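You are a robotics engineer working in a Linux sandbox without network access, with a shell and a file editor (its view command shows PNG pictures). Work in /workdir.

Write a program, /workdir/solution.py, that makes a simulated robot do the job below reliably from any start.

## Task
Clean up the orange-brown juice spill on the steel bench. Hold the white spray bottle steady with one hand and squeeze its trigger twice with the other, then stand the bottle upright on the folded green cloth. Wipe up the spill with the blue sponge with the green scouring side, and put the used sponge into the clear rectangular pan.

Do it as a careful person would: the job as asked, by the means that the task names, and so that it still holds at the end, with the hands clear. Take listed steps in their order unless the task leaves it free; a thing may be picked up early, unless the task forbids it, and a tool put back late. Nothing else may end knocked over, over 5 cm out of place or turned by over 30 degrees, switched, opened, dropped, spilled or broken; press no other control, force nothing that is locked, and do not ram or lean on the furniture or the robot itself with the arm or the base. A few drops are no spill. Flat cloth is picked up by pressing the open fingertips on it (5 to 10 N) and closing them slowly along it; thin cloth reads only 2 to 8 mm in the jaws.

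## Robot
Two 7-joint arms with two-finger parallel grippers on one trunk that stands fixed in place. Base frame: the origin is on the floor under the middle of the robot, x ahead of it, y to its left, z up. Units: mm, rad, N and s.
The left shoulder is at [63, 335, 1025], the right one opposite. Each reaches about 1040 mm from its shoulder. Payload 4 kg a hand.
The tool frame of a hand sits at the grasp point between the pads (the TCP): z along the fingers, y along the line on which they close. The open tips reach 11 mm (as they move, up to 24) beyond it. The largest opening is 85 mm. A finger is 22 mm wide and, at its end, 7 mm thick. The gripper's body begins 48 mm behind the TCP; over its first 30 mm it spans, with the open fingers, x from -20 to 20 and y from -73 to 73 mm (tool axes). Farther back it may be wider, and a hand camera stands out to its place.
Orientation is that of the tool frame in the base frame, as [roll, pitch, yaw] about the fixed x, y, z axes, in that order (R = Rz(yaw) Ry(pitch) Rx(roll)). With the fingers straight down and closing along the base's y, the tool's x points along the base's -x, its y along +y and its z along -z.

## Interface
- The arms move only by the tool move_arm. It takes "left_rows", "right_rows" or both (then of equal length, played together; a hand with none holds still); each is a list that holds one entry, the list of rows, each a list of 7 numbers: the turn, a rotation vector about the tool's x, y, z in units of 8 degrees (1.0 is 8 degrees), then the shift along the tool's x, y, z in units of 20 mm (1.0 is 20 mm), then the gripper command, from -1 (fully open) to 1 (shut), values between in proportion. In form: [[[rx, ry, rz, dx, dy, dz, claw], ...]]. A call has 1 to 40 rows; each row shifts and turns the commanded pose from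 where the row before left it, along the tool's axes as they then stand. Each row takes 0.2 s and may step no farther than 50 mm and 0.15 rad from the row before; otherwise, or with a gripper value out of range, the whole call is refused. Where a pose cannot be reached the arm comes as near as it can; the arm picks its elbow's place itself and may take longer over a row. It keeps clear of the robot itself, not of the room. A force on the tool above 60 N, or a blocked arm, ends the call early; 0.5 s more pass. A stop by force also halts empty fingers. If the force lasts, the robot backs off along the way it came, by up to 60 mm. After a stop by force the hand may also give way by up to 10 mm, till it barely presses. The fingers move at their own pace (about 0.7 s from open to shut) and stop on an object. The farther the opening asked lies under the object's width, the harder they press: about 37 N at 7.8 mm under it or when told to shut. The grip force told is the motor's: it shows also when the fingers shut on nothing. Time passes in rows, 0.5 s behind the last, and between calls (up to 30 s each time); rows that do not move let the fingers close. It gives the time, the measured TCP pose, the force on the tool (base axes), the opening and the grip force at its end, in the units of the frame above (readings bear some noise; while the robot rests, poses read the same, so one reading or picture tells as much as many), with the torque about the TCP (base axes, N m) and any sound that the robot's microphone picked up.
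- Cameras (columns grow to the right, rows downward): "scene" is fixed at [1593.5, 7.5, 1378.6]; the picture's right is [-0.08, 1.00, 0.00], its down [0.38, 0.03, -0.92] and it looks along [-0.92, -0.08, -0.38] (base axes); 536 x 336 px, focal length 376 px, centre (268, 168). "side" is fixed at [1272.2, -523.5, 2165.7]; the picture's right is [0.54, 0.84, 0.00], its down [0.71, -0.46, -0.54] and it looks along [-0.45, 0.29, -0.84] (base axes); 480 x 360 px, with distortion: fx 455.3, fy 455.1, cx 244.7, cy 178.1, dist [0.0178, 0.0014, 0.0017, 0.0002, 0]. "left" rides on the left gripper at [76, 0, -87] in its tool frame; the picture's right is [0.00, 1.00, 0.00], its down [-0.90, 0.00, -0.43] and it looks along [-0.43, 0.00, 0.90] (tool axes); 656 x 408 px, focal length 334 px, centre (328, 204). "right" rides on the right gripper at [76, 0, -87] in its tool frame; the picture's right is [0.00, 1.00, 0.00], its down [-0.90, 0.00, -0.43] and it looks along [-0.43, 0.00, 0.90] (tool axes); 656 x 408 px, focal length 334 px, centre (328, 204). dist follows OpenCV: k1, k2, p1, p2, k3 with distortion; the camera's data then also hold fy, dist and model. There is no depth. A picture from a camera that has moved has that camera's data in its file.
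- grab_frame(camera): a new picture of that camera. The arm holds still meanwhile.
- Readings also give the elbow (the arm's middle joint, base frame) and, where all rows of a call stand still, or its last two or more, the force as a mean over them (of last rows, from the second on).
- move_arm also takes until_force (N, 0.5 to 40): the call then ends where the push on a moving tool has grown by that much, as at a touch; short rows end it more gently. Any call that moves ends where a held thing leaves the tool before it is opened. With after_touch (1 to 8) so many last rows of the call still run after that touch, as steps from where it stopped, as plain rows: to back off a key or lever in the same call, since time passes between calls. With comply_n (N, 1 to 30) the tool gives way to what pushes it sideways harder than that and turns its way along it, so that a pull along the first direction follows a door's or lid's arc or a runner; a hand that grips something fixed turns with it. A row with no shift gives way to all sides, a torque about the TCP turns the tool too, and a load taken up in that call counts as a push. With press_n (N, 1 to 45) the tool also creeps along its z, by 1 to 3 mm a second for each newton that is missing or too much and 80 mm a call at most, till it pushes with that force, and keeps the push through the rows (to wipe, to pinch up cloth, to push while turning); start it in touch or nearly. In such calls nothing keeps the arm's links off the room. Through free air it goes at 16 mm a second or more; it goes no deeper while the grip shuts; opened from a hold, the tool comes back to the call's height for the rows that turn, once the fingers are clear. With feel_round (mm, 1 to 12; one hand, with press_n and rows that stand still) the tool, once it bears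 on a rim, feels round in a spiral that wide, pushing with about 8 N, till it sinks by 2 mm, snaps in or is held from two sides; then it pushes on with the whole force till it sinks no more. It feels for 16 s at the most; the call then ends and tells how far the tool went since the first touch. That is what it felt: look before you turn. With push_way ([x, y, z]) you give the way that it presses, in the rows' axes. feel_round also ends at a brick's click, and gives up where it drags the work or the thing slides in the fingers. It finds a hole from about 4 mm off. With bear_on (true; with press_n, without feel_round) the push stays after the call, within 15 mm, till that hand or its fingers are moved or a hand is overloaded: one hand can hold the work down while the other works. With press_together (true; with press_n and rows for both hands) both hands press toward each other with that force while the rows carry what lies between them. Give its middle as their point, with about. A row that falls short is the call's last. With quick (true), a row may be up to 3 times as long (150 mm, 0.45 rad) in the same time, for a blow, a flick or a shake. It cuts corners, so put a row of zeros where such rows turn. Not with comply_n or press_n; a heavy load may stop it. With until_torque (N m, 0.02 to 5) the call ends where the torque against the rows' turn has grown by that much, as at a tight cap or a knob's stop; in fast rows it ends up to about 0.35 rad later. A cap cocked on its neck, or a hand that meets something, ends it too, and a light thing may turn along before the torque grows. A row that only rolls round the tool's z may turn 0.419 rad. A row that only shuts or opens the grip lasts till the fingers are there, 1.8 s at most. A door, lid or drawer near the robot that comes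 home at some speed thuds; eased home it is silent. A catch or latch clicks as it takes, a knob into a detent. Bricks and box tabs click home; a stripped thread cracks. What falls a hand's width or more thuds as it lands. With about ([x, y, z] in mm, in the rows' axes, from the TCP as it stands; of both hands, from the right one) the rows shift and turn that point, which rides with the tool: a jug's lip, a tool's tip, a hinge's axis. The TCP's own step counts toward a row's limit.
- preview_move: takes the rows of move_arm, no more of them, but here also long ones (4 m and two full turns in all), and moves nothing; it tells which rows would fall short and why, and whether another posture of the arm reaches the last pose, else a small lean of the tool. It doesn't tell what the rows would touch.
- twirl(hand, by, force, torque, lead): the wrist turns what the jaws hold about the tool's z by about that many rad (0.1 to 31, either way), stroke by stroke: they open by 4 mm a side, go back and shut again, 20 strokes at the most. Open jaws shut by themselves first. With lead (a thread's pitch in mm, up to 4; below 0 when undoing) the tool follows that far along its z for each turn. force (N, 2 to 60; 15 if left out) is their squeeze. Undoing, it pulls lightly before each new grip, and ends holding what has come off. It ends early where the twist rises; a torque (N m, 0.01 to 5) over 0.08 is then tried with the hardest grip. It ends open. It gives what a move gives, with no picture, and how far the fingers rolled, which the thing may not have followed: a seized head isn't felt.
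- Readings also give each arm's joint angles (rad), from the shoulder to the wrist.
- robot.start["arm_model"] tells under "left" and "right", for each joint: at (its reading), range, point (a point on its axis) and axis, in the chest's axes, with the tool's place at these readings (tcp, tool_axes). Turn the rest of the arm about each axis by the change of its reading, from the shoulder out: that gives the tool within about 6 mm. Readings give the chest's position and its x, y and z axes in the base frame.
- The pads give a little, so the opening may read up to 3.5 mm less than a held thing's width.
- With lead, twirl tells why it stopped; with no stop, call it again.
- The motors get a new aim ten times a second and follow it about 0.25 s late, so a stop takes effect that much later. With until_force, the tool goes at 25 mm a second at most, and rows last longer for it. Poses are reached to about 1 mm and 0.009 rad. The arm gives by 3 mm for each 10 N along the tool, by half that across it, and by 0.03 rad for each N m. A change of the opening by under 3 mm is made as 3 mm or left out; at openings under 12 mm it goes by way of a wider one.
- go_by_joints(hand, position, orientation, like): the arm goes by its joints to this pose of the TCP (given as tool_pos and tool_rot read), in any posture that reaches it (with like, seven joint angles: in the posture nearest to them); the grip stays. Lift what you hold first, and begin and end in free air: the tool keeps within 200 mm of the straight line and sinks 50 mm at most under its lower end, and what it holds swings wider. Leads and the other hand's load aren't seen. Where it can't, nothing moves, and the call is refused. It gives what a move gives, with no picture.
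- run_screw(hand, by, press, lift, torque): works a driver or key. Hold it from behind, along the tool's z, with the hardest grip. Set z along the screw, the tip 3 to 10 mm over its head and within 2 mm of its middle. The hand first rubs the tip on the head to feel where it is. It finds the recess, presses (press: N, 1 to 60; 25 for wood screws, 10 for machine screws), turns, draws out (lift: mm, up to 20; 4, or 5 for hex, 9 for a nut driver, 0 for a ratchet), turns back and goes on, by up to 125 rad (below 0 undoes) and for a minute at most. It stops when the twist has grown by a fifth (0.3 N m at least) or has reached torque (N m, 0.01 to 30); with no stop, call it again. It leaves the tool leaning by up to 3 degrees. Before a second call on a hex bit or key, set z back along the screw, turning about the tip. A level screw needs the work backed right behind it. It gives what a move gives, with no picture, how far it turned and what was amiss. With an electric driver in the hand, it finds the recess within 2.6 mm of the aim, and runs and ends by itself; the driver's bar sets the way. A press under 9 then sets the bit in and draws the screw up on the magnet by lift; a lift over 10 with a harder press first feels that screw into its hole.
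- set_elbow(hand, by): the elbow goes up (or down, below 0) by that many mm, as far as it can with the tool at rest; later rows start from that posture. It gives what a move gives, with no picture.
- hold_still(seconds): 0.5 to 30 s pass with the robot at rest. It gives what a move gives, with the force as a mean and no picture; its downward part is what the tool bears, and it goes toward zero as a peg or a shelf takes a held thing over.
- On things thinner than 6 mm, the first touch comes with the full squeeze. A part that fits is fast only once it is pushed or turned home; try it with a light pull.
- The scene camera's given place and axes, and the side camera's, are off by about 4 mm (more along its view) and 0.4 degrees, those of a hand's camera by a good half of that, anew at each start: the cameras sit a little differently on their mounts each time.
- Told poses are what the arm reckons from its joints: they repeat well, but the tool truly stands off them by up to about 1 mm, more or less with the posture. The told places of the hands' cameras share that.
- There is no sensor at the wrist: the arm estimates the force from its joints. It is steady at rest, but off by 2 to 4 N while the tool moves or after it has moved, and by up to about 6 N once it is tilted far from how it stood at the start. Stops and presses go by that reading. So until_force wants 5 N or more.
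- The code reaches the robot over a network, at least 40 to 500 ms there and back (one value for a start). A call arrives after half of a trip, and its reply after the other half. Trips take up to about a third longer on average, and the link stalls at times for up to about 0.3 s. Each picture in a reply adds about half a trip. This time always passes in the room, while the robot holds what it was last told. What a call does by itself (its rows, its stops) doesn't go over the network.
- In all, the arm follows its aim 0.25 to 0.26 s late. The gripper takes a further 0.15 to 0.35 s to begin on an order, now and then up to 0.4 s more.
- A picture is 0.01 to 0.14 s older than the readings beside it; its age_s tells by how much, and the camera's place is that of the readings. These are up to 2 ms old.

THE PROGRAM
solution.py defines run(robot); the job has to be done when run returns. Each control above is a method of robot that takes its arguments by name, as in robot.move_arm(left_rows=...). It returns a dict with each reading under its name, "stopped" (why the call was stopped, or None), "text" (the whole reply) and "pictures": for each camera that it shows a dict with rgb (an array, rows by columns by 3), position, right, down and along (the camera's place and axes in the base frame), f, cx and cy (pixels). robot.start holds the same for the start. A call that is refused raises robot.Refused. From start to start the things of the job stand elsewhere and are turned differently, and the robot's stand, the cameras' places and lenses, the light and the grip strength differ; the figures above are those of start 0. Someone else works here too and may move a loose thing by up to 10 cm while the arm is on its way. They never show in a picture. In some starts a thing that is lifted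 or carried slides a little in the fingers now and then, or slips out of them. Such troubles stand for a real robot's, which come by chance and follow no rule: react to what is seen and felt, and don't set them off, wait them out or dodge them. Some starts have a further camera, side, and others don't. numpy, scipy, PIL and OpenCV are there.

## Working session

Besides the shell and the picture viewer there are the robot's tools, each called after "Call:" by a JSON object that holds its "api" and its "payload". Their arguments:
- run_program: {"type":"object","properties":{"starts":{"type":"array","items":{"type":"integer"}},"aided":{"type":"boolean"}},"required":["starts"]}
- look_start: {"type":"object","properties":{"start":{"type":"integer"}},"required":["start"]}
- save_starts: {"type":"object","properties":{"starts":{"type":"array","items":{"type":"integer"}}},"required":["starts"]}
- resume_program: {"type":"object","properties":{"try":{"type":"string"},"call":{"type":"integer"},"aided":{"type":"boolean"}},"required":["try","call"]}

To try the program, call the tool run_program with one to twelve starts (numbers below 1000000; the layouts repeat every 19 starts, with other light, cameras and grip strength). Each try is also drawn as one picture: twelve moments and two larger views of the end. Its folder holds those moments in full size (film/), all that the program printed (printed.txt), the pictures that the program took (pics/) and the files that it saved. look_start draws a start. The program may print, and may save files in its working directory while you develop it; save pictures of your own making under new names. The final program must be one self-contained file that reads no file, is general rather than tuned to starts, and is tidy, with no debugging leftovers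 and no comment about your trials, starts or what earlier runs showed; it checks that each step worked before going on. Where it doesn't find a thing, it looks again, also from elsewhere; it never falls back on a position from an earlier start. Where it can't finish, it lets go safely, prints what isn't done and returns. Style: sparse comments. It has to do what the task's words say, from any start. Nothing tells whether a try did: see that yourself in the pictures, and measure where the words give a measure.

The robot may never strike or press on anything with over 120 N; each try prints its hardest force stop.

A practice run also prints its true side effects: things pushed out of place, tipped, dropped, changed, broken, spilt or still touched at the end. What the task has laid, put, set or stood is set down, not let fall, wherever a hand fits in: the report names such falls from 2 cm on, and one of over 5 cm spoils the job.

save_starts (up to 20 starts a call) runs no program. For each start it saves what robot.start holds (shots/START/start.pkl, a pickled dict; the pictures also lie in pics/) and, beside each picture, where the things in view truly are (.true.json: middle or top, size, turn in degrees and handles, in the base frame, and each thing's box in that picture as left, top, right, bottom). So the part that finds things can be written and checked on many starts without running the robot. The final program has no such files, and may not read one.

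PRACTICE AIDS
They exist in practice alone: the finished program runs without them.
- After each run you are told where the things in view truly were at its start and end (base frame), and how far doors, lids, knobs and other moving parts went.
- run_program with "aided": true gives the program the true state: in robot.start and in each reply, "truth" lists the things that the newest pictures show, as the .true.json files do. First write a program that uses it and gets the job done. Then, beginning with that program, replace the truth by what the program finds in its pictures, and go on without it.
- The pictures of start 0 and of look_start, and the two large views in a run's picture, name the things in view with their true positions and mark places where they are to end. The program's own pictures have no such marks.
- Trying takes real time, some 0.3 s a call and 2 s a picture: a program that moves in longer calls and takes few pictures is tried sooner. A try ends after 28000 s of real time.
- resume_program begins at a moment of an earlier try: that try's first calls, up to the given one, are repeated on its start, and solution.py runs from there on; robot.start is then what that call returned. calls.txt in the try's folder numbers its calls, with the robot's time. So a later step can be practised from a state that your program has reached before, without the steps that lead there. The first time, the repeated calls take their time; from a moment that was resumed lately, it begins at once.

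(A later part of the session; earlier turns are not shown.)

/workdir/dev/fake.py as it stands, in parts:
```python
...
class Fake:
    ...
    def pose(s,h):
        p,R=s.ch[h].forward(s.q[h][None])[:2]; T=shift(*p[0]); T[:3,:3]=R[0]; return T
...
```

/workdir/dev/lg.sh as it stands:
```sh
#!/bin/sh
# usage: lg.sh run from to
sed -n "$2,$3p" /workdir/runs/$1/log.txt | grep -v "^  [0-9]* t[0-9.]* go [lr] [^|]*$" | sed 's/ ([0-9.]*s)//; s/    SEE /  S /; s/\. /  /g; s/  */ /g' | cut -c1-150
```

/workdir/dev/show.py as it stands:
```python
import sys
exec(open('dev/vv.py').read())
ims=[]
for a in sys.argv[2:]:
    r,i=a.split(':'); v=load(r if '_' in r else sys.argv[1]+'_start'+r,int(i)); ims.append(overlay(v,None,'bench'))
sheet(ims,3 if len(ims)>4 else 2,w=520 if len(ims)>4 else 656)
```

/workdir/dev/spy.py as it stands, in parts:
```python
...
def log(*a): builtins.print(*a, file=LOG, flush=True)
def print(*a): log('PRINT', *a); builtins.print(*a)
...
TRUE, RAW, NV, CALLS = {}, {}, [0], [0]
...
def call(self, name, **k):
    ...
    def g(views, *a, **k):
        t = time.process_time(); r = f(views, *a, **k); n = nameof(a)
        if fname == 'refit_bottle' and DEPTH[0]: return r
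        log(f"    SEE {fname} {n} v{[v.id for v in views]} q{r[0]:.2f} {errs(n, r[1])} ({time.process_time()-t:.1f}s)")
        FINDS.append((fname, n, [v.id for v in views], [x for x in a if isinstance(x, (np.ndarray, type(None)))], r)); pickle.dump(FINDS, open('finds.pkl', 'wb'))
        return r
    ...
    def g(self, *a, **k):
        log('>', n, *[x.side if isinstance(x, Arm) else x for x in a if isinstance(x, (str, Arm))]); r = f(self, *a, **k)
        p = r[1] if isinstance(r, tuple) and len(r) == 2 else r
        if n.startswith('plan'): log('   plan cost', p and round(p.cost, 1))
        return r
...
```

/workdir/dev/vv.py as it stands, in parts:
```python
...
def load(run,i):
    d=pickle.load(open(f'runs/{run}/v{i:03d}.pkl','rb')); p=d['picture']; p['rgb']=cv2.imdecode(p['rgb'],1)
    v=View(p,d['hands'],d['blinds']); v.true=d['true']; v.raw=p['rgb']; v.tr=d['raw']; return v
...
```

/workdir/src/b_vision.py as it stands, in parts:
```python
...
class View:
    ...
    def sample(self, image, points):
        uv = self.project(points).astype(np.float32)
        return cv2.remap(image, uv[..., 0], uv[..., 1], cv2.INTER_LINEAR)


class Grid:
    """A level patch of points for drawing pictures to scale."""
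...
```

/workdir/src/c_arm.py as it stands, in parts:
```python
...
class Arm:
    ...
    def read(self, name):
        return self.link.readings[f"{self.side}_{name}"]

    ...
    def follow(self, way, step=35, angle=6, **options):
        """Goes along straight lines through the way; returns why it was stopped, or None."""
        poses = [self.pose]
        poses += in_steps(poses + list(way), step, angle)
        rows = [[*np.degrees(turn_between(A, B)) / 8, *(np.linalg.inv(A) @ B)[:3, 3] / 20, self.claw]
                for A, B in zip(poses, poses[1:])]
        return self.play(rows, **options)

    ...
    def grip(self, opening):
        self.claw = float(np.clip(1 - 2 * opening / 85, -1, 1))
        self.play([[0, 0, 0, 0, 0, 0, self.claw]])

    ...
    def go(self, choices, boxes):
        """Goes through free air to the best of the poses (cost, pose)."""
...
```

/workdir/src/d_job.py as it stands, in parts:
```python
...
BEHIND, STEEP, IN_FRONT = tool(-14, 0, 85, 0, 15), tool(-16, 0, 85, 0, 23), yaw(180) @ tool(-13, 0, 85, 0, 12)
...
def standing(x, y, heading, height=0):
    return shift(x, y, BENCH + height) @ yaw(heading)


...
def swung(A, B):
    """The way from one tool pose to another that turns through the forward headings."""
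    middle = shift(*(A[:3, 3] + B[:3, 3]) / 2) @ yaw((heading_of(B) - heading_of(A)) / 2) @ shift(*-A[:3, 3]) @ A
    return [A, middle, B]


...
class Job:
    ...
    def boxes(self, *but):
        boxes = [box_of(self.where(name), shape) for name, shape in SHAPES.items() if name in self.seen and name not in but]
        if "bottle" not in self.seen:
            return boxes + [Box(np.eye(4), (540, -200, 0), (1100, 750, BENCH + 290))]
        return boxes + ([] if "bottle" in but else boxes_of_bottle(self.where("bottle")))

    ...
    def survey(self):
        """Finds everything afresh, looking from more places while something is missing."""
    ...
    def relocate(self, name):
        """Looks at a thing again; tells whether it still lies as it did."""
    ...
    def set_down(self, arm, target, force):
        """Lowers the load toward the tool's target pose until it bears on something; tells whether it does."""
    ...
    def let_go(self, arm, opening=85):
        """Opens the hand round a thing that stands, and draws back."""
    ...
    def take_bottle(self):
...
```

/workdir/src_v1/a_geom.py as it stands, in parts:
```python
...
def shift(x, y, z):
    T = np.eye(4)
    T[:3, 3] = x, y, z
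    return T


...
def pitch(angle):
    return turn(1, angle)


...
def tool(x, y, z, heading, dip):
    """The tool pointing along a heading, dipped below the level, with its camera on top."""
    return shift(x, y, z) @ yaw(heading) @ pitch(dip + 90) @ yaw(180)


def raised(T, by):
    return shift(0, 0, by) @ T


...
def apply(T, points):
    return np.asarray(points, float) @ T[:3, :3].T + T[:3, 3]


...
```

View /workdir/dev/m1.png

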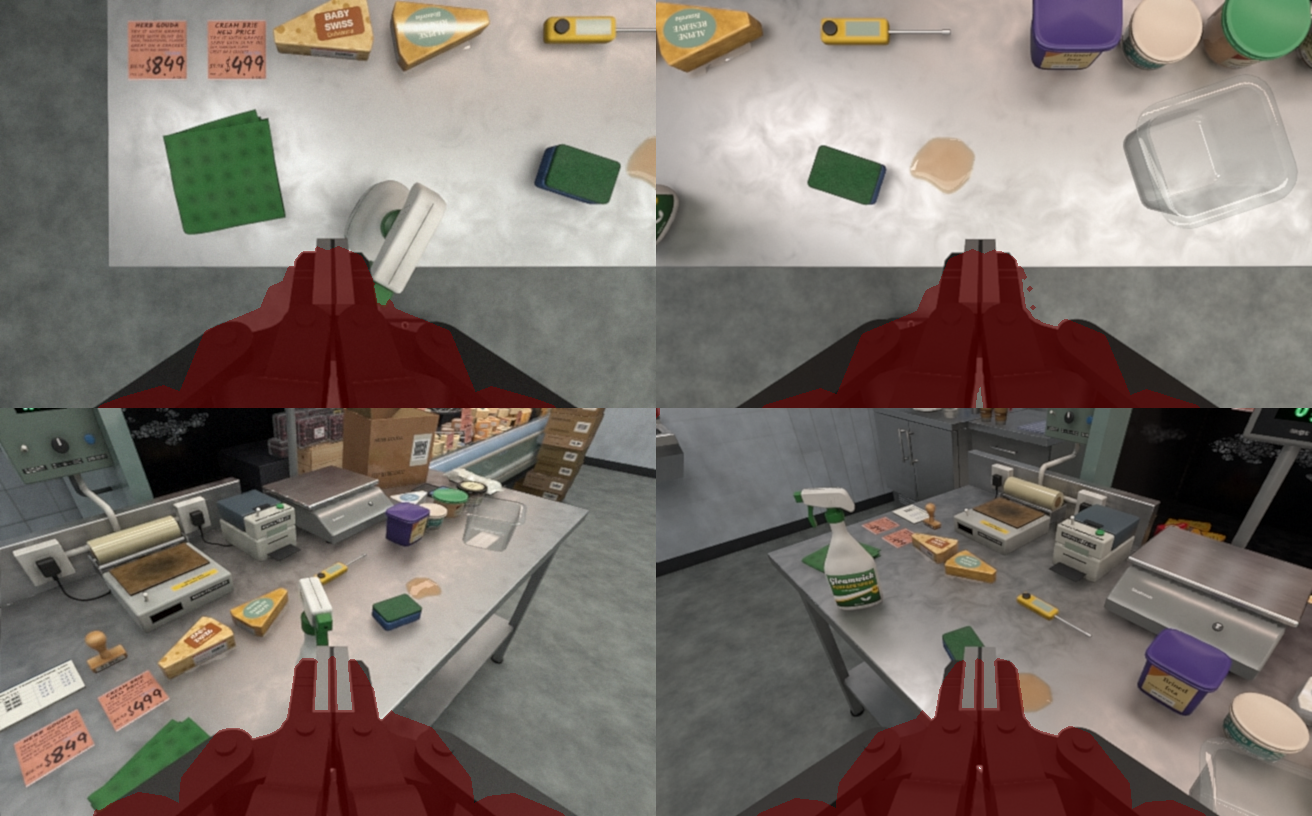

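```bash
cd /workdir && ls runs/013_start6 | grep -v "^v" ; cat runs/013_start6/calls.txt | head -5; python dev/show.py 013 6:18 6:19 6:20 6:21 6:22 6:23 6:24 6:25 6:27; python - <<'E'
import pickle
for i in (1,28):
    d=pickle.load(open(f'/workdir/runs/013_start6/v{i:03d}.pkl','rb')); print(d['raw']['sponge'])
E
```

```text
calls.txt
film
film.png
finds.pkl
log.txt
pics
printed.txt
solution.py
spill.pkl
1 6.8 s move_arm
2 8.8 s move_arm
3 15.6 s move_arm
4 17.6 s move_arm
5 17.9 s grab_frame
{'name': 'sponge', 'centre': [720.0, -81.0, 816.0], 'corners': [[762.0, -48.0, 803.0], [705.0, -29.0, 803.0], [678.0, -114.0, 829.0], [734.0, -133.0, 803.0]], 'top_z': 832.0}
{'name': 'sponge', 'centre': [720.0, -81.0, 816.0], 'corners': [[762.0, -48.0, 803.0], [705.0, -29.0, 803.0], [678.0, -114.0, 829.0], [734.0, -133.0, 803.0]], 'top_z': 832.0}
```

View /workdir/dev/m1.png

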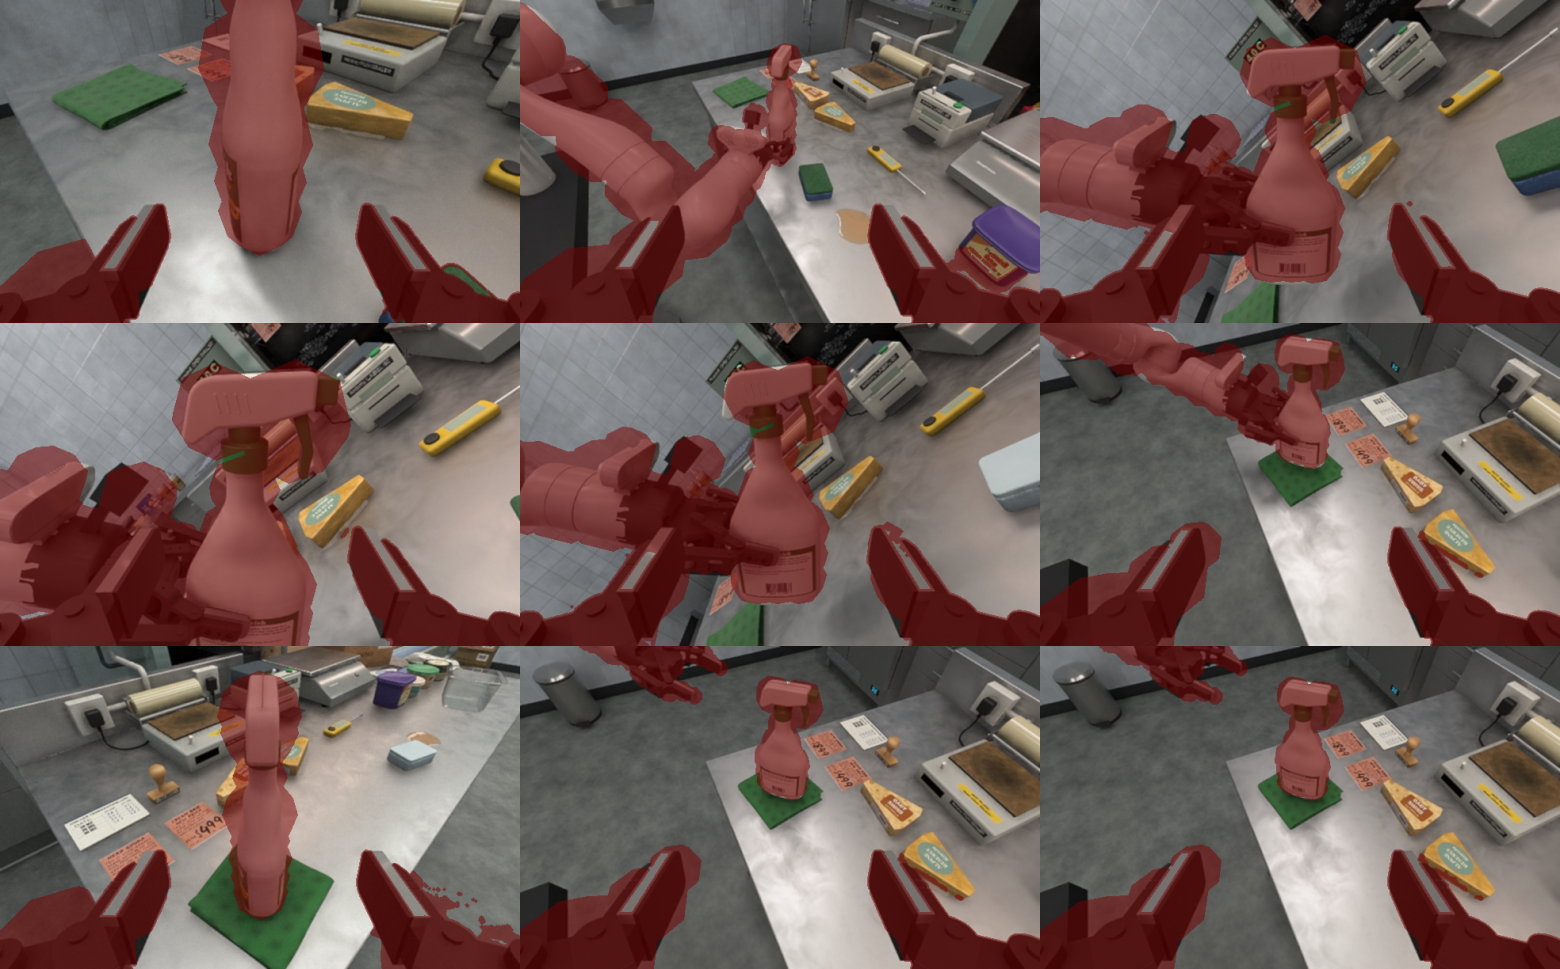

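```bash
cd /workdir && for s in 0 1 2 3 4 5 7 8 9; do echo "== $s: $(grep -c '> squeeze' runs/013_start$s/log.txt) squeezes; $(grep 'SEE spill' runs/013_start$s/log.txt | head -1)"; grep PRINT runs/013_start$s/log.txt | cut -c7-60 | uniq -c; done; ls runs/013_start0/film; grep -c "> squeeze" runs/012*/log.txt
```

```text
== 0: 0 squeezes;     SEE spill (array([1069.2,  472.6]), array([124.,  66.]))
     11 Trouble: the bottle could not be taken from behind.
      1 Not done: squeezing the trigger twice; standing the bo
== 1: 2 squeezes;     SEE spill (array([ 786.6, -223.1]), array([76., 90.]))
      1 The job is done.
== 2: 0 squeezes;     SEE spill (array([ 745.2, -219.8]), array([76., 86.]))
      1 Trouble: the bottle is not where it was.
      1 Trouble: the bottle does not sit in the hand as it sho
      1 Trouble: the bottle is not where it was.
      8 Trouble: could not find the bottle.
      1 Not done: squeezing the trigger twice; standing the bo
== 3: 0 squeezes;     SEE spill (array([1105.6,  642.6]), array([ 78., 106.]))
      1 Trouble: the bottle could not be taken from behind.
      1 Trouble: the bottle is not where it was.
      1 Trouble: the bottle could not be taken from behind.
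      2 Trouble: the bottle is not where it was.
      1 Trouble: the bottle could not be taken from behind.
      3 Trouble: the bottle is not in the hand.
      1 Trouble: the bottle could not be taken from behind.
      1 Trouble: the bottle is not in the hand.
      1 Not done: squeezing the trigger twice; standing the bo
== 4: 0 squeezes;     SEE spill (array([1063. ,  472.9]), array([122.,  62.]))
      3 Trouble: the bottle is not in the hand.
      3 Trouble: the bottle could not be taken from behind.
      1 Trouble: the bottle is not in the hand.
      2 Trouble: the bottle could not be taken from behind.
      2 Trouble: the bottle is not in the hand.
      1 Not done: squeezing the trigger twice; standing the bo
== 5: 0 squeezes;     SEE spill (array([1111.4,  648.1]), array([ 78., 118.]))
     11 Trouble: the bottle is not where it was.
      1 Not done: squeezing the trigger twice; standing the bo
== 7: 0 squeezes;     SEE spill (array([1075.8,  471.5]), array([122.,  64.]))
      3 Trouble: the bottle is not in the hand.
      2 Trouble: the bottle could not be taken from behind.
      3 Trouble: the bottle is not in the hand.
      2 Trouble: the bottle could not be taken from behind.
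      1 Trouble: the bottle is not in the hand.
      1 Not done: squeezing the trigger twice; standing the bo
== 8: 0 squeezes;     SEE spill (array([1015.5,  423.9]), array([118.,  66.]))
      2 Trouble: the bottle is not in the hand.
      1 Trouble: the bottle is not where it was.
      3 Trouble: the bottle could not be taken from behind.
      5 Trouble: the bottle is not in the hand.
      1 Not done: squeezing the trigger twice; standing the bo
== 9: 0 squeezes;     SEE spill (array([1119.3, -736.5]), array([ 64., 310.]))
      1 Trouble: the bottle is not in the hand.
      5 Trouble: the bottle could not be taken from behind.
      4 Trouble: the bottle is not in the hand.
      1 Trouble: could not find the bottle.
      1 Not done: squeezing the trigger twice; standing the bo
00_0s.png
01_63s.png
02_115s.png
03_208s.png
04_332s.png
05_513s.png
06_744s.png
07_918s.png
08_1130s.png
09_1467s.png
10_1807s.png
11_2147s.png
runs/012_start0/log.txt:2
runs/012_start1/log.txt:2
runs/012_start13/log.txt:2
```

```bash
cd /workdir && for s in 3 4 7 8 9; do echo "== $s takes: $(grep -c '> take' runs/013_start$s/log.txt)"; grep -B3 "not in the hand" runs/013_start$s/log.txt | grep -v "^--" | grep -v PRINT | cut -c1-170 | head -12; done
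```

```text
== 3 takes: 45
  384 t755.2 mo7 l [640 216 885] F[-1 -2 -1] w84.9 g0.0 
  385 t757.5 mo1 l [640 216 885] F[ 0 -2  1] w56.4 g35.9 
  386 t759.7 mo3 l [641 217 933] F[-1 -1 -8] w53.3 g35.5 | bottle [658 226 938] y-151 t0 lev1275 
  445 t898.3 mo7 r [640 216 885] F[1 0 0] w85.2 g0.1 
  446 t900.5 mo1 r [640 215 885] F[ 0 -2 -1] w56.1 g36.3 | bottle [659 227 935] y-148 t0 
  447 t902.0 mo3 r [641 215 937] F[2 0 0] w50.8 g17.1 | bottle [647 219 935] y-152 t1 lev1587 
  546 t1125.8 mo7 r [631 215 884] F[1 0 0] w85.2 g0.0 
  547 t1127.7 mo1 r [631 215 885] F[ 2 -2  1] w56.1 g35.6 
  548 t1129.8 mo3 r [631 215 932] F[ 0 -1 -2] w53.6 g34.9 | bottle [645 224 937] y-150 t1 lev1544 
  647 t1362.7 mo7 r [632 214 885] F[0 1 0] w85.2 g0.0 
  648 t1364.8 mo1 r [633 212 886] F[0 0 0] w56.4 g36.0 
  649 t1366.3 mo3 r [633 212 937] F[2 0 1] w51.5 g19.2 lev1547 
== 4 takes: 53
  117 t247.5 mo7 l [612 -19 885] F[ 1 -2  0] w85.1 g0.0 
  118 t249.4 mo1 l [611 -20 885] F[ 2 -2  1] w56.3 g31.1 
  119 t251.4 mo3 l [612 -19 934] F[ 0 -3 -1] w52.5 g30.5 | bottle [622 -19 936] y-180 t1 lev1366 
  143 t304.0 mo7 l [609 -21 885] F[ 1 -1  1] w85.1 g0.1 
  144 t305.9 mo1 l [609 -21 885] F[ 1 -2  1] w56.3 g31.0 
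  145 t307.8 mo3 l [609 -21 935] F[ 2 -4 -1] w51.5 g30.6 lev1376 
  269 t559.5 mo7 l [613 -25 886] F[ 1 -4  3] w84.8 g0.0 
  270 t561.6 mo1 l [613 -25 885] F[ 1 -4  3] w56.3 g31.0 
  271 t562.8 mo3 l [614 -26 938] F[ 2 -4  3] w50.6 g12.8 | bottle [623 -25 935] y179 t1 lev1370 
  852 t1773.9 mo7 l [611 -62 886] F[ 1 -2  2] w84.8 g0.1 
  853 t1776.0 mo1 l [611 -61 885] F[ 1 -2  2] w56.3 g30.7 
  854 t1778.1 mo3 l [611 -62 937] F[ 1 -3  4] w50.9 g30.6 lev1432 
== 7 takes: 55
  75 t140.2 mo7 l [673 166 884] F[-1 -4  3] w85.0 g0.0 
  76 t142.2 mo1 l [673 167 885] F[-4 -3  2] w56.5 g44.5 | bottle [673 152 935] y89 t0 
  77 t144.4 mo3 l [673 167 934] F[ 2 -4  1] w52.6 g43.9 | bottle [673 154 935] y89 t0 lev1478 
  117 t219.3 mo7 l [674 166 885] F[ 0 -5  2] w85.3 g0.0 
  118 t221.3 mo1 l [674 166 886] F[ 0 -4  0] w56.5 g44.2 
  119 t223.4 mo3 l [674 166 934] F[-1 -5 -7] w51.8 g43.4 | bottle [673 154 935] y89 t0 lev1484 
  213 t379.9 mo7 l [665 163 886] F[-2 -3  2] w85.0 g0.1 
  214 t381.9 mo1 l [666 164 887] F[ 0 -5  4] w56.5 g44.1 | bottle [668 151 935] y104 t0 
  215 t383.2 mo3 l [665 164 936] F[-1 -5  1] w51.5 g10.2 lev1345 
  563 t950.2 mo7 l [654 147 886] F[-1 -4  1] w85.3 g0.1 
  564 t952.2 mo1 l [654 148 886] F[-1 -3  1] w56.5 g44.9 
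  565 t955.1 mo3 l [654 148 935] F[-1 -5  0] w51.8 g43.8 lev1391 
== 8 takes: 38
  23 t62.5 mo7 r [565 168 884] F[-3  0  0] w85.2 g0.1 
  24 t64.7 mo1 r [565 168 885] F[-1 -3  0] w56.4 g33.9 
  25 t66.2 mo3 r [565 168 936] F[-2 -1  0] w51.2 g17.3 lev1597 
  51 t131.8 mo7 r [566 169 885] F[-2 -1  1] w84.8 g0.1 
  52 t133.8 mo1 r [565 168 885] F[-3  0 -1] w56.4 g33.7 
  53 t136.2 mo3 r [565 169 935] F[-4 -1 -2] w52.0 g32.7 | bottle [595 163 936] y163 t2 lev1597 
  554 t1195.4 mo7 r [601 164 885] F[ 0  1 -2] w84.8 g0.0 
  555 t1197.5 mo1 r [600 164 886] F[-3  1 -1] w56.4 g33.4 
  556 t1199.7 mo3 r [600 165 934] F[ 0  1 -3] w52.8 g32.5 lev1277 
  579 t1250.6 mo7 r [600 162 884] F[-2  2 -2] w84.8 g0.0 
  580 t1252.7 mo1 r [600 162 885] F[-1  1 -2] w56.4 g34.6 
  581 t1254.8 mo3 r [600 162 932] F[ 0  2 -4] w53.6 g33.5 lev1275 
== 9 takes: 46
  20 t50.4 mo7 r [573 164 884] F[-1 -2  1] w85.1 g0.0 
  21 t52.2 mo1 r [572 164 884] F[1 0 3] w56.2 g35.6 
  22 t54.5 mo3 r [571 165 937] F[-2 -2  2] w50.5 g35.3 | bottle [576 167 935] y-160 t0 lev1445 
  646 t1167.5 mo7 r [573 185 885] F[ 0 -2  1] w85.1 g0.1 
  647 t1169.4 mo1 r [573 184 885] F[ 4 -1  2] w56.2 g36.1 
  648 t1171.4 mo3 r [572 185 936] F[2 0 0] w51.7 g34.8 lev1339 
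  765 t1379.3 mo7 r [575 190 885] F[ 1 -2  2] w84.7 g0.0 
  766 t1381.5 mo1 r [575 190 885] F[ 1 -2  3] w56.2 g36.4 
  767 t1383.5 mo3 r [575 191 934] F[ 0 -2 -6] w53.2 g34.8 | bottle [584 206 938] y-119 t0 lev1361 
  807 t1457.8 mo7 r [575 190 885] F[ 0 -2  1] w84.7 g0.0 
  808 t1460.0 mo1 r [575 190 886] F[ 0 -1  4] w56.2 g35.5 
  809 t1462.0 mo3 r [574 190 935] F[-1 -2  1] w51.7 g35.0 | bottle [580 200 935] y-116 t0 lev1357 
```

```bash
cd /workdir && cat > dev/slips.py <<'E'
import re,sys,glob
for p in sorted(sum([glob.glob(f'runs/{g}*/log.txt') for g in sys.argv[1:]],[])):
    L=open(p).read().split('\n'); z=[]; lost=0; tilts=[]
    for i,l in enumerate(L):
        if l.startswith('> set_down'):
            m=re.search(r'\[\s*(-?\d+)\s+(-?\d+)\s+(-?\d+)\]',L[i+1])
            if m: z.append(int(m[3]))
        m=re.search(r'bottle \[[^]]*\] y-?\d+ t(\d+)',l)
        if m and int(m[1])>2: tilts.append(int(m[1]))
        lost+='not in the hand' in l
    print(p.split('/')[1],'lost',lost,'z',' '.join(map(str,z)),'tilts',tilts)
E
python dev/slips.py 013 012
```

```text
012_start0 lost 0 z 906 870 839 839 837 839 840 838 844 tilts []
012_start1 lost 0 z 886 906 tilts []
012_start13 lost 0 z 906 837 836 840 840 841 tilts []
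013_start0 lost 0 z 885 886 886 885 885 885 884 885 886 885 886 885 885 885 885 886 886 886 884 885 885 885 884 885 885 885 886 885 886 884 884 884 884 886 885 885 885 885 886 885 885 886 884 886 885 886 885 885 885 885 886 884 885 886 886 886 885 885 884 885 885 886 885 885 884 885 tilts []
013_start1 lost 0 z 905 839 842 tilts [45, 45, 45, 44]
013_start2 lost 0 z 885 897 tilts [23, 50, 96, 51, 51, 51, 89, 91, 91, 91]
013_start3 lost 4 z 885 885 885 885 886 885 885 885 885 885 885 tilts []
013_start4 lost 6 z 886 884 885 891 892 885 885 885 885 884 884 885 888 885 889 885 886 886 885 886 889 885 885 891 885 886 885 885 886 885 891 885 884 886 886 884 885 884 885 885 885 884 884 885 884 893 885 tilts []
013_start5 lost 0 z 886 885 884 885 tilts []
013_start6 lost 0 z 886 885 906 tilts [22, 45, 44, 42]
013_start7 lost 7 z 886 885 885 884 885 885 925 885 884 884 885 886 885 886 885 885 886 886 925 885 885 885 885 890 886 885 885 885 884 885 886 885 886 886 925 885 886 885 885 885 885 885 889 885 885 890 886 884 tilts []
013_start8 lost 7 z 889 889 925 887 886 885 885 885 885 886 886 885 885 885 886 885 885 884 885 884 885 885 884 891 886 885 885 884 885 885 885 tilts []
013_start9 lost 5 z 891 884 891 885 885 889 886 884 885 886 884 885 885 884 884 885 885 884 885 885 885 891 926 886 885 885 886 885 885 885 886 886 885 885 885 885 927 893 884 886 886 tilts []
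```

```bash
cd /workdir && sh dev/lg.sh 013_start2 1 110 | tail -62
```

```text
 S refit_bottle bottle v[0, 1, 2, 3, 4, 5, 6, 7] q0.21 at [650 -55.5 800 ] 66 err 0.6 0.5
 20 t55.2 mo7 r [644 -70 885] F[-3 -1 1] w84.8 g0.0 
 21 t57.3 mo1 r [644 -70 885] F[-4 0 0] w56.3 g31.9 
 22 t58.6 mo3 r [644 -70 934] F[-2 0 -8] w56.3 g31.7 | bottle [651 -54 984] y-115 t0 lev1063 
> shift_to right
 23 t61.0 mo8 r [714 49 937] F[-2 -1 -8] w56.3 g32.0 | bottle [726 61 986] y-136 t0 lev1334 
> set_down right
 24 t65.0 mo16 r [714 49 885] F[-1 0 -4] w56.3 g31.6 | bottle [726 61 935] y-136 t0 lev1351 row 16 (right hand): TOUCH
> let_go right
 25 t66.3 mo1 r [714 49 885] F[-2 0 0] w84.8 g0.1 lev1352 
 26 t69.8 mo14 r [ 623 -43 1060] F[-2 0 0] w85.1 g0.2 
 S refit_bottle bottle v[8, 9] q0.29 at [725.1 60.6 800 ] 45 err 0.6 0.9
 S find_bottle bottle v[8, 9] q0.29 at [725.6 60.6 800 ] 44 err 0.9 0.0
 S refit_bottle bottle v[8, 9] q0.27 at [725.1 60.6 800 ] 43 err 0.6 -1.1
 29 t74.5 mo12 r [ 470 -380 1200] F[-2 1 -2] w84.8 g0.0 
> plan_spraying
 plan cost 4.2
 30 t76.6 mo1 r [ 470 -380 1200] F[-2 1 -2] w85.1 g0.0 
> take left bottle
 31 t78.5 mo1 l [ 470 380 1200] F[0 1 0] w85.1 g0.0 
 S refit_bottle bottle v[10, 11] q0.02 at [725.6 62.1 800 ] 46 err 2.2 1.9
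 S find_bottle bottle v[10, 11] q0.04 at [725.6 61.6 800 ] 46 err 1.7 2.0
 S refit_bottle bottle v[8, 9, 10, 11] q0.20 at [725.1 60.6 800 ] 45 err 0.6 1.0
 37 t94.8 mo10 l [647 -18 912] F[0 0 0] w85.1 g0.1 
 S refit_bottle bottle v[12, 13] q-0.07 at [724.1 60.6 800 ] 44 err 1.0 0.5
 S find_bottle bottle v[12, 13] q0.05 at [732.6 70.1 800 ] 44 err 12.7 -0.5
PRINT Trouble: the bottle is not where it was.
> free_hands
 40 t96.8 mo1 l [647 -18 912] F[-1 0 0] w85.1 g0.0 
 41 t99.7 mo11 l [ 572 -93 1011] F[-2 0 1] w85.1 g0.0 
> survey
 45 t111.2 mo1 l [ 650 280 1200] F[-1 0 1] w0.0 g25.5 
 46 t114.5 mo13 r [ 651 -280 1199] F[-2 0 1] w85.1 g0.0 
 47 t117.0 mo1 r [ 650 -280 1200] F[-2 -1 1] w0.0 g26.0 
 52 t130.2 mo12 r [ 469 -380 1200] F[-2 -1 0] w0.0 g25.5 
 S find_bottle bottle v[14, 15, 16, 17] q0.38 at [725.5 61 800 ] 46 err 1.2 2.5
 S find_cloth cloth v[14, 15, 16, 17] q0.76 at [680 478 800.] 15 err 1.0 -0.0
 S find_pan pan v[14, 15, 16, 17] q0.45 at [ 768 -457 800.] 2 err 5.1 1.5
 S find_sponge sponge v[14, 15, 16, 17] q0.71 at [841 -31 800.] 108 err 8.1 -0.8
> plan_spraying
 plan cost 4.9
 55 t137.5 mo3 r [ 470 -380 1200] F[-2 0 -1] w0.0 g25.6 
> take left bottle
 56 t139.4 mo1 l [ 470 380 1200] F[0 1 1] w84.8 g0.1 
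 !! refused go_by_joints was refused: it found no way there; nothing moved
 !! refused go_by_joints was refused: it found no way there; nothing moved
 S refit_bottle bottle v[18, 19] q0.28 at [726.5 63 800 ] 45 err 3.4 1.5
 S find_bottle bottle v[18, 19] q0.29 at [727 62.5 800 ] 45 err 3.3 1.0
 S refit_bottle bottle v[14, 15, 16, 17, 18, 19] q0.35 at [725 60.5 800 ] 45 err 0.5 1.0
 68 t159.6 mo5 l [647 -17 911] F[-2 0 1] w84.8 g0.1 
 S refit_bottle bottle v[20, 21] q-0.04 at [725 62.5 800 ] 45 err 2.5 1.0
 S find_bottle bottle v[20, 21] q-0.16 at [718 52.5 800 ] 48 err 10.2 4.0
 S refit_bottle bottle v[14, 15, 16, 17, 18, 19, 20, 21] q0.32 at [725 61 800.] 45 err 1.0 1.0
 71 t163.2 mo7 l [715 50 885] F[-2 0 1] w84.8 g0.0 
 72 t165.9 mo1 l [715 50 885] F[-2 0 -1] w56.3 g31.6 
 73 t167.2 mo3 l [716 51 935] F[-2 -1 -7] w56.3 g31.7 | bottle [727 62 985] y-136 t0 lev1696 
> spray
 74 t176.0 mo40 l [706 218 950] F[ 0 1 -9] w56.3 g32.3 | bottle [709 183 991] y95 t23 lev1617 
 75 t178.1 mo6 l [709 185 959] F[-1 1 -7] w56.3 g31.7 | bottle [714 134 979] y94 t50 lev1623 
 76 t180.0 mo1 r [ 470 -380 1200] F[-2 0 0] w84.8 g0.1 | bottle [714 121 929] y-77 t96 
 !! refused go_by_joints was refused: it found no way there; nothing moved
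 !! refused go_by_joints was refused: it found no way there; nothing moved
```

```bash
cd /workdir && cat build.sh && cat > dev/exp1.py <<'E'

def run(robot):
    global BEHIND
    job = Job(robot); job.survey(); L = job.left
    job.take_bottle()
    home = L.pose; grip = np.linalg.inv(L.hold)
    def sweep(tag):
        for tilt in (0, 15, 30, 38, 45, 52, 60, 45, 30, 0):
            b = standing(700, 250, -80, 120) @ shift(0,0,85) @ pitch(tilt) @ shift(0,0,-85)
            way = swung(L.pose, b @ grip)[1:] if tilt == 0 else [b @ grip]
            L.follow(way, step=22, angle=4)
            r = job.link.call('hold_still', seconds=1.0)
            r = job.link.call('grab_frame', camera='right')
            R = L.pose[:3, :3]
            builtins.print(tag, tilt, 'F', np.round(L.read('contact_force'), 1), 'My %.3f' % (R.T @ L.read('moment'))[1], 'g', L.read('grasp_force'), RAW['bottle']['tilt'])
    job.right.go([(0, tool(450, -100, 1200, 50, 15))], job.boxes())
    sweep('with')
    L.follow(swung(L.pose, home)[1:], step=22, angle=4); job.set_down(L, raised(home, -50), 8); job.let_go(L)
    L.follow([raised(L.pose, 150)])
    sweep('none')
E
cat dev/spy.py dev/exp1.py > dev/tmp.py && ./build.sh dev/tmp.py
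```

```text
#!/bin/sh
cd /workdir
cat src/a_geom.py src/b_vision.py src/c_arm.py src/d_job.py "$@" > solution.py
```

Call:
{"api": "run_program", "payload": {"starts": [1], "aided": true}}

```text
start 1: the program ran to its end; ended at 134 s after 90 calls; force stops 0; side effects: spray cleaner tipped; sponge was laid on the spill, not wiped over it; picture: runs/014_start1/film.png
truly, at the start (base frame, mm): spray bottle middle [676.0, 152.0, 935.0], turned 92.0 degrees; spray bottle trigger middle [678.0, 116.0, 1025.0], turned to -0.0 degrees (shut 0.0, open 20.0); folded cleaning cloth middle [772.0, 398.0, 810.0], turned 176.0 degrees; sponge middle [659.0, -231.0, 816.0]; returns pan middle [749.0, -454.0, 850.0], turned -111.0 degrees
truly, at the end (base frame, mm): spray bottle middle [675.0, 26.0, 853.0], turned 90.0 degrees; spray bottle trigger middle [675.0, -65.0, 818.0], turned to -0.0 degrees (shut 0.0, open 20.0); folded cleaning cloth middle [772.0, 398.0, 810.0], turned 176.0 degrees; sponge middle [659.0, -231.0, 816.0]; returns pan middle [749.0, -454.0, 850.0], turned -111.0 degrees; fresh cut baby swiss wedge middle [978.0, 291.0, 818.0], turned -80.0 degrees; fresh cut alpine reserve wedge middle [982.0, 119.0, 816.0], turned 100.0 degrees; spare price tag middle [960.0, 420.0, 801.0], turned -90.0 degrees; spare price tag middle [960.0, 540.0, 801.0], turned -90.0 degrees; date stamp middle [1080.0, 420.0, 839.0], turned -90.0 degrees
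truly, parts that move: spray bottle trigger turns from 0 (shut) to 20 (open) degrees: -0 at the start, -0 to -0 on the way, -0 at the end; thermometer button slides from 0 (shut) to 3 (open) mm: -0 at the start, -0 to -0 on the way, -0 at the end
with 0 F [-0.3 -0.8 -8.6] My 0.037 g 40.0 0
with 15 F [ 0.  -1.8 -8.9] My -0.017 g 39.6 15
with 30 F [-0.8 -1.1 -9.6] My -0.035 g 39.5 30
with 38 F [  1.1  -1.1 -10.1] My -0.024 g 39.2 38
with 45 F [ 0.  -1.2 -9.3] My -0.183 g 39.2 45
with 52 F [-1.5  0.7 -9.1] My 0.140 g 39.8 52
with 60 F [ 1.4 -1.2 -9.4] My -0.251 g 39.3 110
with 45 F [ 0.  -1.  -8.4] My -0.301 g 39.4 95
with 30 F [-0.4 -0.8 -8.6] My -0.233 g 39.5 80
with 0 F [ 0.5 -1.2 -9.2] My 0.047 g 40.0 50
none 0 F [-0.9 -0.9  0. ] My 0.066 g 0.0 89
none 15 F [-0.1 -0.4  0.3] My -0.034 g 0.1 89
none 30 F [-0.4 -1.6 -0.8] My -0.051 g 0.2 89
none 38 F [ 0.7  0.4 -0.8] My 0.124 g 0.1 89
none 45 F [-0.1 -0.4  0. ] My -0.023 g 0.0 89
none 52 F [ 0.4  0.5 -1.6] My 0.147 g 0.1 89
none 60 F [ 0.3 -0.2 -1. ] My -0.024 g 0.1 89
none 45 F [ 1.8 -0.6 -0.7] My 0.041 g 0.0 89
none 30 F [ 0.7 -0.7 -0.8] My 0.020 g 0.1 89
none 0 F [ 0.1 -1.1 -1.1] My 0.184 g 0.0 89
```

```bash
cd /workdir && cat > dev/exp1.py <<'E'

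def run(robot):
    global BEHIND
    job = Job(robot); job.survey(); L = job.left
    for gz in (101, 105, 97, 93):
        BEHIND = tool(-14, 0, gz, 0, 15)
        job.take_bottle()
        home = L.pose; grip = np.linalg.inv(L.hold); w = L.opening
        job.right.go([(0, tool(450, -100, 1200, 50, 15))], job.boxes())
        L.grip(55); out = ''; rel = 0
        for tilt in (0, 30, 45, 55, 65, 75, 85, 45, 0):
            b = standing(700, 200, -80, 130) @ shift(0,0,85) @ pitch(tilt) @ shift(0,0,-85)
            way = swung(L.pose, b @ grip)[1:] if tilt == 0 else [b @ grip]
            L.follow(way, step=22, angle=4)
            r = job.link.call('hold_still', seconds=2.0)
            r = job.link.call('grab_frame', camera='right')
            out += f" {tilt}:{RAW['bottle']['tilt']}"
        builtins.print(gz, 'w', w, 'g', L.read('grasp_force'), out)
        rel = RAW['bottle']['tilt']
        if rel > 5: return
        L.follow(swung(L.pose, home)[1:], step=22, angle=4); job.set_down(L, raised(home, -50), 8); job.let_go(L); job.relocate('bottle')
E
cat dev/spy.py dev/exp1.py > dev/tmp.py && ./build.sh dev/tmp.py
```

```text
(no output)
```

Call:
{"api": "run_program", "payload": {"starts": [1], "aided": true}}

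```text
start 1: the program ran to its end; ended at 95 s after 51 calls; force stops 0; side effects: spray cleaner is still touched; sponge was laid on the spill, not wiped over it; picture: runs/015_start1/film.png
truly, at the start (base frame, mm): spray bottle middle [676.0, 152.0, 935.0], turned 92.0 degrees; spray bottle trigger middle [678.0, 116.0, 1025.0], turned to -0.0 degrees (shut 0.0, open 20.0); folded cleaning cloth middle [772.0, 398.0, 810.0], turned 176.0 degrees; sponge middle [659.0, -231.0, 816.0]; returns pan middle [749.0, -454.0, 850.0], turned -111.0 degrees
truly, at the end (base frame, mm): spray bottle middle [630.0, 282.0, 939.0], turned 125.0 degrees; spray bottle trigger middle [641.0, 263.0, 1034.0], turned to -0.0 degrees (shut 0.0, open 20.0); folded cleaning cloth middle [772.0, 398.0, 810.0], turned 176.0 degrees; sponge middle [659.0, -231.0, 816.0]; returns pan middle [749.0, -454.0, 850.0], turned -111.0 degrees; fresh cut baby swiss wedge middle [978.0, 291.0, 818.0], turned -80.0 degrees; fresh cut alpine reserve wedge middle [982.0, 119.0, 816.0], turned 100.0 degrees; spare price tag middle [960.0, 420.0, 801.0], turned -90.0 degrees
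truly, parts that move: spray bottle trigger turns from 0 (shut) to 20 (open) degrees: -0 at the start, -0 to -0 on the way, -0 at the end; thermometer button slides from 0 (shut) to 3 (open) mm: -0 at the start, -0 to -0 on the way, -0 at the end
101 w 55.9 g 3.1  0:20 30:20 45:20 55:1 65:0 75:0 85:0 45:5 0:9
```

```bash
cd /workdir && sed -i 's/L.grip(55)/L.grip(51.5)/' dev/exp1.py && cat dev/spy.py dev/exp1.py > dev/tmp.py && ./build.sh dev/tmp.py
```

```text
(no output)
```

Call:
{"api": "run_program", "payload": {"starts": [1], "aided": true}}

```text
start 1: the program ran to its end; ended at 319 s after 189 calls; force stops 0; side effects: spray cleaner tipped; spray cleaner is still touched; sponge was laid on the spill, not wiped over it; picture: runs/016_start1/film.png
truly, at the start (base frame, mm): spray bottle middle [676.0, 152.0, 935.0], turned 92.0 degrees; spray bottle trigger middle [678.0, 116.0, 1025.0], turned to -0.0 degrees (shut 0.0, open 20.0); folded cleaning cloth middle [772.0, 398.0, 810.0], turned 176.0 degrees; sponge middle [659.0, -231.0, 816.0]; returns pan middle [749.0, -454.0, 850.0], turned -111.0 degrees
truly, at the end (base frame, mm): spray bottle middle [706.0, 159.0, 1044.0], turned 101.0 degrees; spray bottle trigger middle [723.0, 68.0, 1076.0], turned to -0.0 degrees (shut 0.0, open 20.0); folded cleaning cloth middle [772.0, 398.0, 810.0], turned 176.0 degrees; sponge middle [659.0, -231.0, 816.0]; returns pan middle [749.0, -454.0, 850.0], turned -111.0 degrees; fresh cut baby swiss wedge middle [978.0, 291.0, 818.0], turned -80.0 degrees; fresh cut alpine reserve wedge middle [982.0, 119.0, 816.0], turned 100.0 degrees; spare price tag middle [960.0, 420.0, 801.0], turned -90.0 degrees; thermometer button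 middle [985.0, -57.0, 819.0], slid to -0.0 (shut 0.0, open 3.0)
truly, parts that move: spray bottle trigger turns from 0 (shut) to 20 (open) degrees: -0 at the start, -0 to -0 on the way, -0 at the end; thermometer button slides from 0 (shut) to 3 (open) mm: -0 at the start, -0 to -0 on the way, -0 at the end
101 w 55.9 g 20.6  0:0 30:30 45:45 55:55 65:66 75:76 85:80 45:49 0:4
105 w 55.9 g 20.2  0:0 30:30 45:45 55:55 65:65 75:75 85:78 45:45 0:0
97 w 55.9 g 24.6  0:1 30:30 45:45 55:55 65:65 75:75 85:79 45:46 0:1
93 w 55.9 g 24.7  0:1 30:30 45:47 55:104 65:114 75:124 85:131 45:94 0:49
```

```bash
cd /workdir && for s in 7 8 9; do grep -n -A1 "> set_down" runs/013_start$s/log.txt | grep " 92[0-9]\]" | head -1 | cut -d- -f1 | while read n; do sh dev/lg.sh 013_start$s $((n-6)) $((n+3)); echo; done; done; echo SLIDES; for s in 4 9; do grep -n -A1 "> set_down" runs/013_start$s/log.txt | grep -E " (889|89[0-9])\]" | head -3 | cut -d- -f1 | while read n; do sh dev/lg.sh 013_start$s $((n-4)) $((n)) | grep -v "^>"; echo; done; done; for s in 3 4 7 8 9; do grep -B1 "not in the hand" runs/013_start$s/log.txt | grep -v "^--" | grep -v PRINT | awk '{print $3}' | tr '\n' ' '; done
```

```text
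 175 t321.1 mo7 l [668 164 885] F[-1 -3 1] w85.3 g0.0 
 176 t323.0 mo1 l [668 165 886] F[-1 -4 0] w56.5 g44.4 
 177 t325.1 mo3 l [669 164 935] F[-2 -3 -8] w55.4 g44.5 | bottle [672 152 945] y104 t0 lev1356 
> shift_to left
 178 t326.5 mo2 l [667 166 935] F[-1 -4 -8] w55.4 g44.1 | bottle [670 154 945] y104 t1 lev1349 
> set_down left
 179 t328.3 mo16 l [668 165 925] F[-1 -4 -3] w55.4 g44.4 | bottle [671 153 935] y104 t0 lev1354 row 6 (left hand): TOUCH
 180 t329.6 mo13 l [667 166 925] F[ 0 -5 0] w55.4 g43.8 lev1353 row 3 (left hand): TOUCH
 181 t330.9 mo13 l [668 166 925] F[-1 -4 0] w55.4 g44.9 lev1354 row 3 (left hand): TOUCH
> let_go left

 116 t279.4 mo7 r [581 156 886] F[ 0 4 -1] w84.8 g0.0 
 117 t281.5 mo1 r [580 156 886] F[-3 3 -1] w56.4 g33.6 
 118 t283.6 mo3 r [580 155 935] F[ 0 3 -10] w55.2 g33.5 | bottle [588 167 945] y-121 t0 lev1371 
> shift_to right
 119 t284.8 mo2 r [581 155 936] F[ 0 2 -10] w55.2 g33.8 lev1369 
> set_down right
 120 t286.9 mo16 r [581 156 925] F[-1 3 -5] w55.2 g32.8 | bottle [589 169 935] y-120 t0 lev1380 row 6 (right hand): TOUCH
 121 t288.2 mo13 r [581 155 925] F[ 0 2 -5] w55.2 g33.6 lev1379 row 3 (right hand): TOUCH
 122 t289.7 mo13 r [581 155 925] F[-1 2 -5] w55.2 g32.6 lev1378 row 3 (right hand): TOUCH
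> let_go right

 474 t867.5 mo7 r [575 178 886] F[ 2 -1 2] w85.1 g0.0 
 475 t869.4 mo1 r [575 178 886] F[ 3 -1 2] w56.2 g35.6 
 476 t871.3 mo3 r [575 178 935] F[ 2 0 -8] w54.7 g35.2 | bottle [581 190 944] y-121 t0 lev1322 
> shift_to right
 477 t872.3 mo2 r [575 178 935] F[ 2 0 -8] w54.7 g35.1 lev1322 
> set_down right
 478 t873.9 mo16 r [575 179 926] F[ 2 0 -4] w54.7 g35.2 | bottle [582 191 935] y-121 t0 lev1327 row 5 (right hand): TOUCH
 479 t875.1 mo13 r [575 179 926] F[ 1 -1 -2] w54.7 g35.6 lev1328 row 3 (right hand): TOUCH
 480 t876.5 mo13 r [575 178 926] F[ 2 -1 -2] w54.7 g35.2 lev1327 row 3 (right hand): TOUCH
> let_go right

SLIDES
 94 t200.1 mo3 l [612 -20 934] F[ 1 0 -8] w56.3 g30.1 | bottle [624 -20 980] y-179 t0 lev1377 
 95 t201.1 mo2 l [612 -19 936] F[ 1 0 -7] w56.3 g29.9 | bottle [623 -19 983] y-180 t0 lev1367 
 96 t204.6 mo16 l [612 -20 891] F[ 2 -4 -3] w56.0 g29.9 | bottle [623 -20 935] y-180 t0 lev1401 row 14 (left hand): TOUCH

 169 t356.7 mo3 l [609 -22 935] F[ 0 -3 -6] w56.3 g31.0 | bottle [623 -22 985] y179 t0 lev1359 
 170 t357.7 mo2 l [607 -23 935] F[-1 -2 -6] w56.3 g30.4 | bottle [621 -23 985] y-179 t1 lev1370 
 171 t361.1 mo15 l [607 -23 892] F[ 2 -4 -1] w56.3 g30.1 | bottle [620 -23 935] y-178 t0 lev1396 row 14 (left hand): TOUCH

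 451 t936.7 mo3 l [610 -38 935] F[ 2 -3 -6] w56.3 g31.1 | bottle [624 -38 984] y179 t0 lev1399 
 452 t937.9 mo2 l [608 -39 935] F[ 2 -3 -6] w56.3 g30.9 | bottle [621 -39 985] y180 t0 lev1399 
 453 t941.6 mo16 l [606 -40 889] F[ 0 -2 -3] w56.3 g30.0 | bottle [619 -39 935] y180 t0 lev1426 row 15 (left hand): TOUCH

 48 t111.3 mo3 r [557 161 934] F[ 1 -2 -8] w55.9 g35.4 | bottle [576 168 984] y-160 t0 lev1424 
 49 t114.1 mo10 r [567 154 935] F[ 0 -2 -8] w55.9 g35.7 | bottle [576 172 985] y-120 t0 lev1226 
 50 t117.7 mo16 r [566 154 891] F[ 2 -2 -3] w55.9 g34.7 | bottle [575 171 935] y-120 t0 lev1253 row 15 (right hand): TOUCH

 84 t176.7 mo3 r [567 154 935] F[ 2 0 -6] w55.9 g34.7 | bottle [577 172 978] y-119 t0 lev1195 
 85 t177.7 mo2 r [568 156 934] F[ 1 -1 -6] w55.9 g34.8 lev1201 
 86 t181.1 mo15 r [568 155 891] F[ 1 -1 -2] w55.9 g35.2 | bottle [577 172 935] y-120 t0 lev1224 row 14 (right hand): TOUCH

 139 t274.8 mo3 r [568 157 934] F[ 2 -1 -6] w55.9 g36.1 | bottle [577 174 984] y-121 t0 lev1204 
 140 t275.8 mo2 r [569 159 936] F[ 1 -2 -6] w55.9 g35.7 | bottle [579 176 986] y-120 t0 lev1208 
 141 t279.4 mo16 r [569 160 889] F[ 2 -1 -2] w55.9 g35.5 | bottle [579 177 935] y-120 t0 lev1232 row 15 (right hand): TOUCH

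mo3 mo3 mo3 mo3 mo3 mo3 mo3 mo3 mo3 mo3 mo3 mo3 mo3 mo3 mo3 mo3 mo3 mo3 mo3 mo3 mo3 mo3 mo3 mo3 mo3 mo3 mo3 mo3 mo3 
```

```bash
cd /workdir && cat > dev/t1.py <<'E'
exec(open('dev/vv.py').read())
for i in (22,24,28,29,30,31,32,33):
    v=load('013_start6',i); T=v.true['sponge']
    P=apply(T,np.array([[(x,y,31) for x in range(-35,36,7) for y in range(-20,21,5)]]))
    Q=apply(T,np.array([[(75*math.cos(a),60*math.sin(a),0) for a in np.linspace(0,6.28,40)]]))
    f=lambda P:np.array([v.sample(np.float32(v.rgb[...,c]),P)[v.sample(v.bench,P)>0.99] for c in range(3)])
    a,b=f(P),f(Q)
    if a.size: print(i,np.median(a,1),np.median(b,1),'cool %.3f'%np.median((a[2]-a[0])/(a[2]+15)),'bench',np.percentile((b[2]-b[0])/(b[2]+15),[10,50,90]).round(3).tolist())
# bench coolness over other runs
for r in sorted(glob.glob('runs/013_start*')):
    o=[]
    for i in range(4):
        v=load(r[5:],i); g=Grid((640,860),(-300,300),800,4); ok=(v.sample(v.bench,g.points)>0.99)&(v.sample(np.float32(v.plain),g.points)>0.9)
        w=-v.sample(v.warmth,g.points)[ok]; o.append(np.percentile(w,[50,98]).round(3).tolist())
    print(r,o)
E
python dev/t1.py
```

```text
22 [181.6 194.9 200.4] [146.8 139.7 137.5] cool 0.088 bench [-0.069, -0.055, 0.088]
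24 [199.1 211.3 217.4] [174.4 173.3 173.2] cool 0.080 bench [-0.06, -0.004, 0.082]
28 [178.1 189.7 196.5] [168.5 159.1 158.1] cool 0.086 bench [-0.073, -0.032, 0.076]
29 [169.1 180.9 184.8] [186.6 184.6 183.9] cool 0.079 bench [-0.016, 0.002, 0.014]
30 [187.6 198.9 204.1] [190.4 190.4 189.6] cool 0.076 bench [-0.032, -0.007, 0.062]
31 [185.6 198.  202.5] [212.2 211.7 214.4] cool 0.079 bench [0.003, 0.011, 0.015]
32 [206.8 220.5 229. ] [191.6 180.5 178.7] cool 0.091 bench [-0.074, -0.035, 0.087]
33 [185.1 196.3 200.1] [157.4 155.6 156.3] cool 0.068 bench [-0.028, -0.007, 0.067]
runs/013_start0 [[-0.012, 0.003], [0.002, 0.015], [-0.051, 0.001], [-0.022, 0.003]]
runs/013_start1 [[-0.027, 0.007], [-0.006, 0.013], [-0.053, 0.001], [-0.027, -0.001]]
runs/013_start2 [[-0.015, 0.005], [0.001, 0.014], [-0.067, 0.003], [-0.026, 0.019]]
runs/013_start3 [[-0.012, 0.01], [-0.012, 0.023], [-0.055, -0.007], [-0.018, 0.01]]
runs/013_start4 [[-0.009, 0.004], [-0.004, 0.015], [-0.063, -0.01], [-0.036, 0.008]]
runs/013_start5 [[-0.006, 0.01], [-0.008, 0.008], [-0.052, -0.017], [-0.008, 0.011]]
runs/013_start6 [[-0.022, 0.005], [0.003, 0.016], [-0.069, -0.002], [-0.012, 0.018]]
runs/013_start7 [[-0.011, 0.001], [0.001, 0.017], [-0.049, -0.0], [-0.023, 0.008]]
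runs/013_start8 [[-0.011, 0.007], [-0.001, 0.024], [-0.064, -0.001], [-0.019, 0.019]]
runs/013_start9 [[-0.007, 0.008], [0.0, 0.012], [-0.049, 0.007], [-0.014, 0.021]]
```

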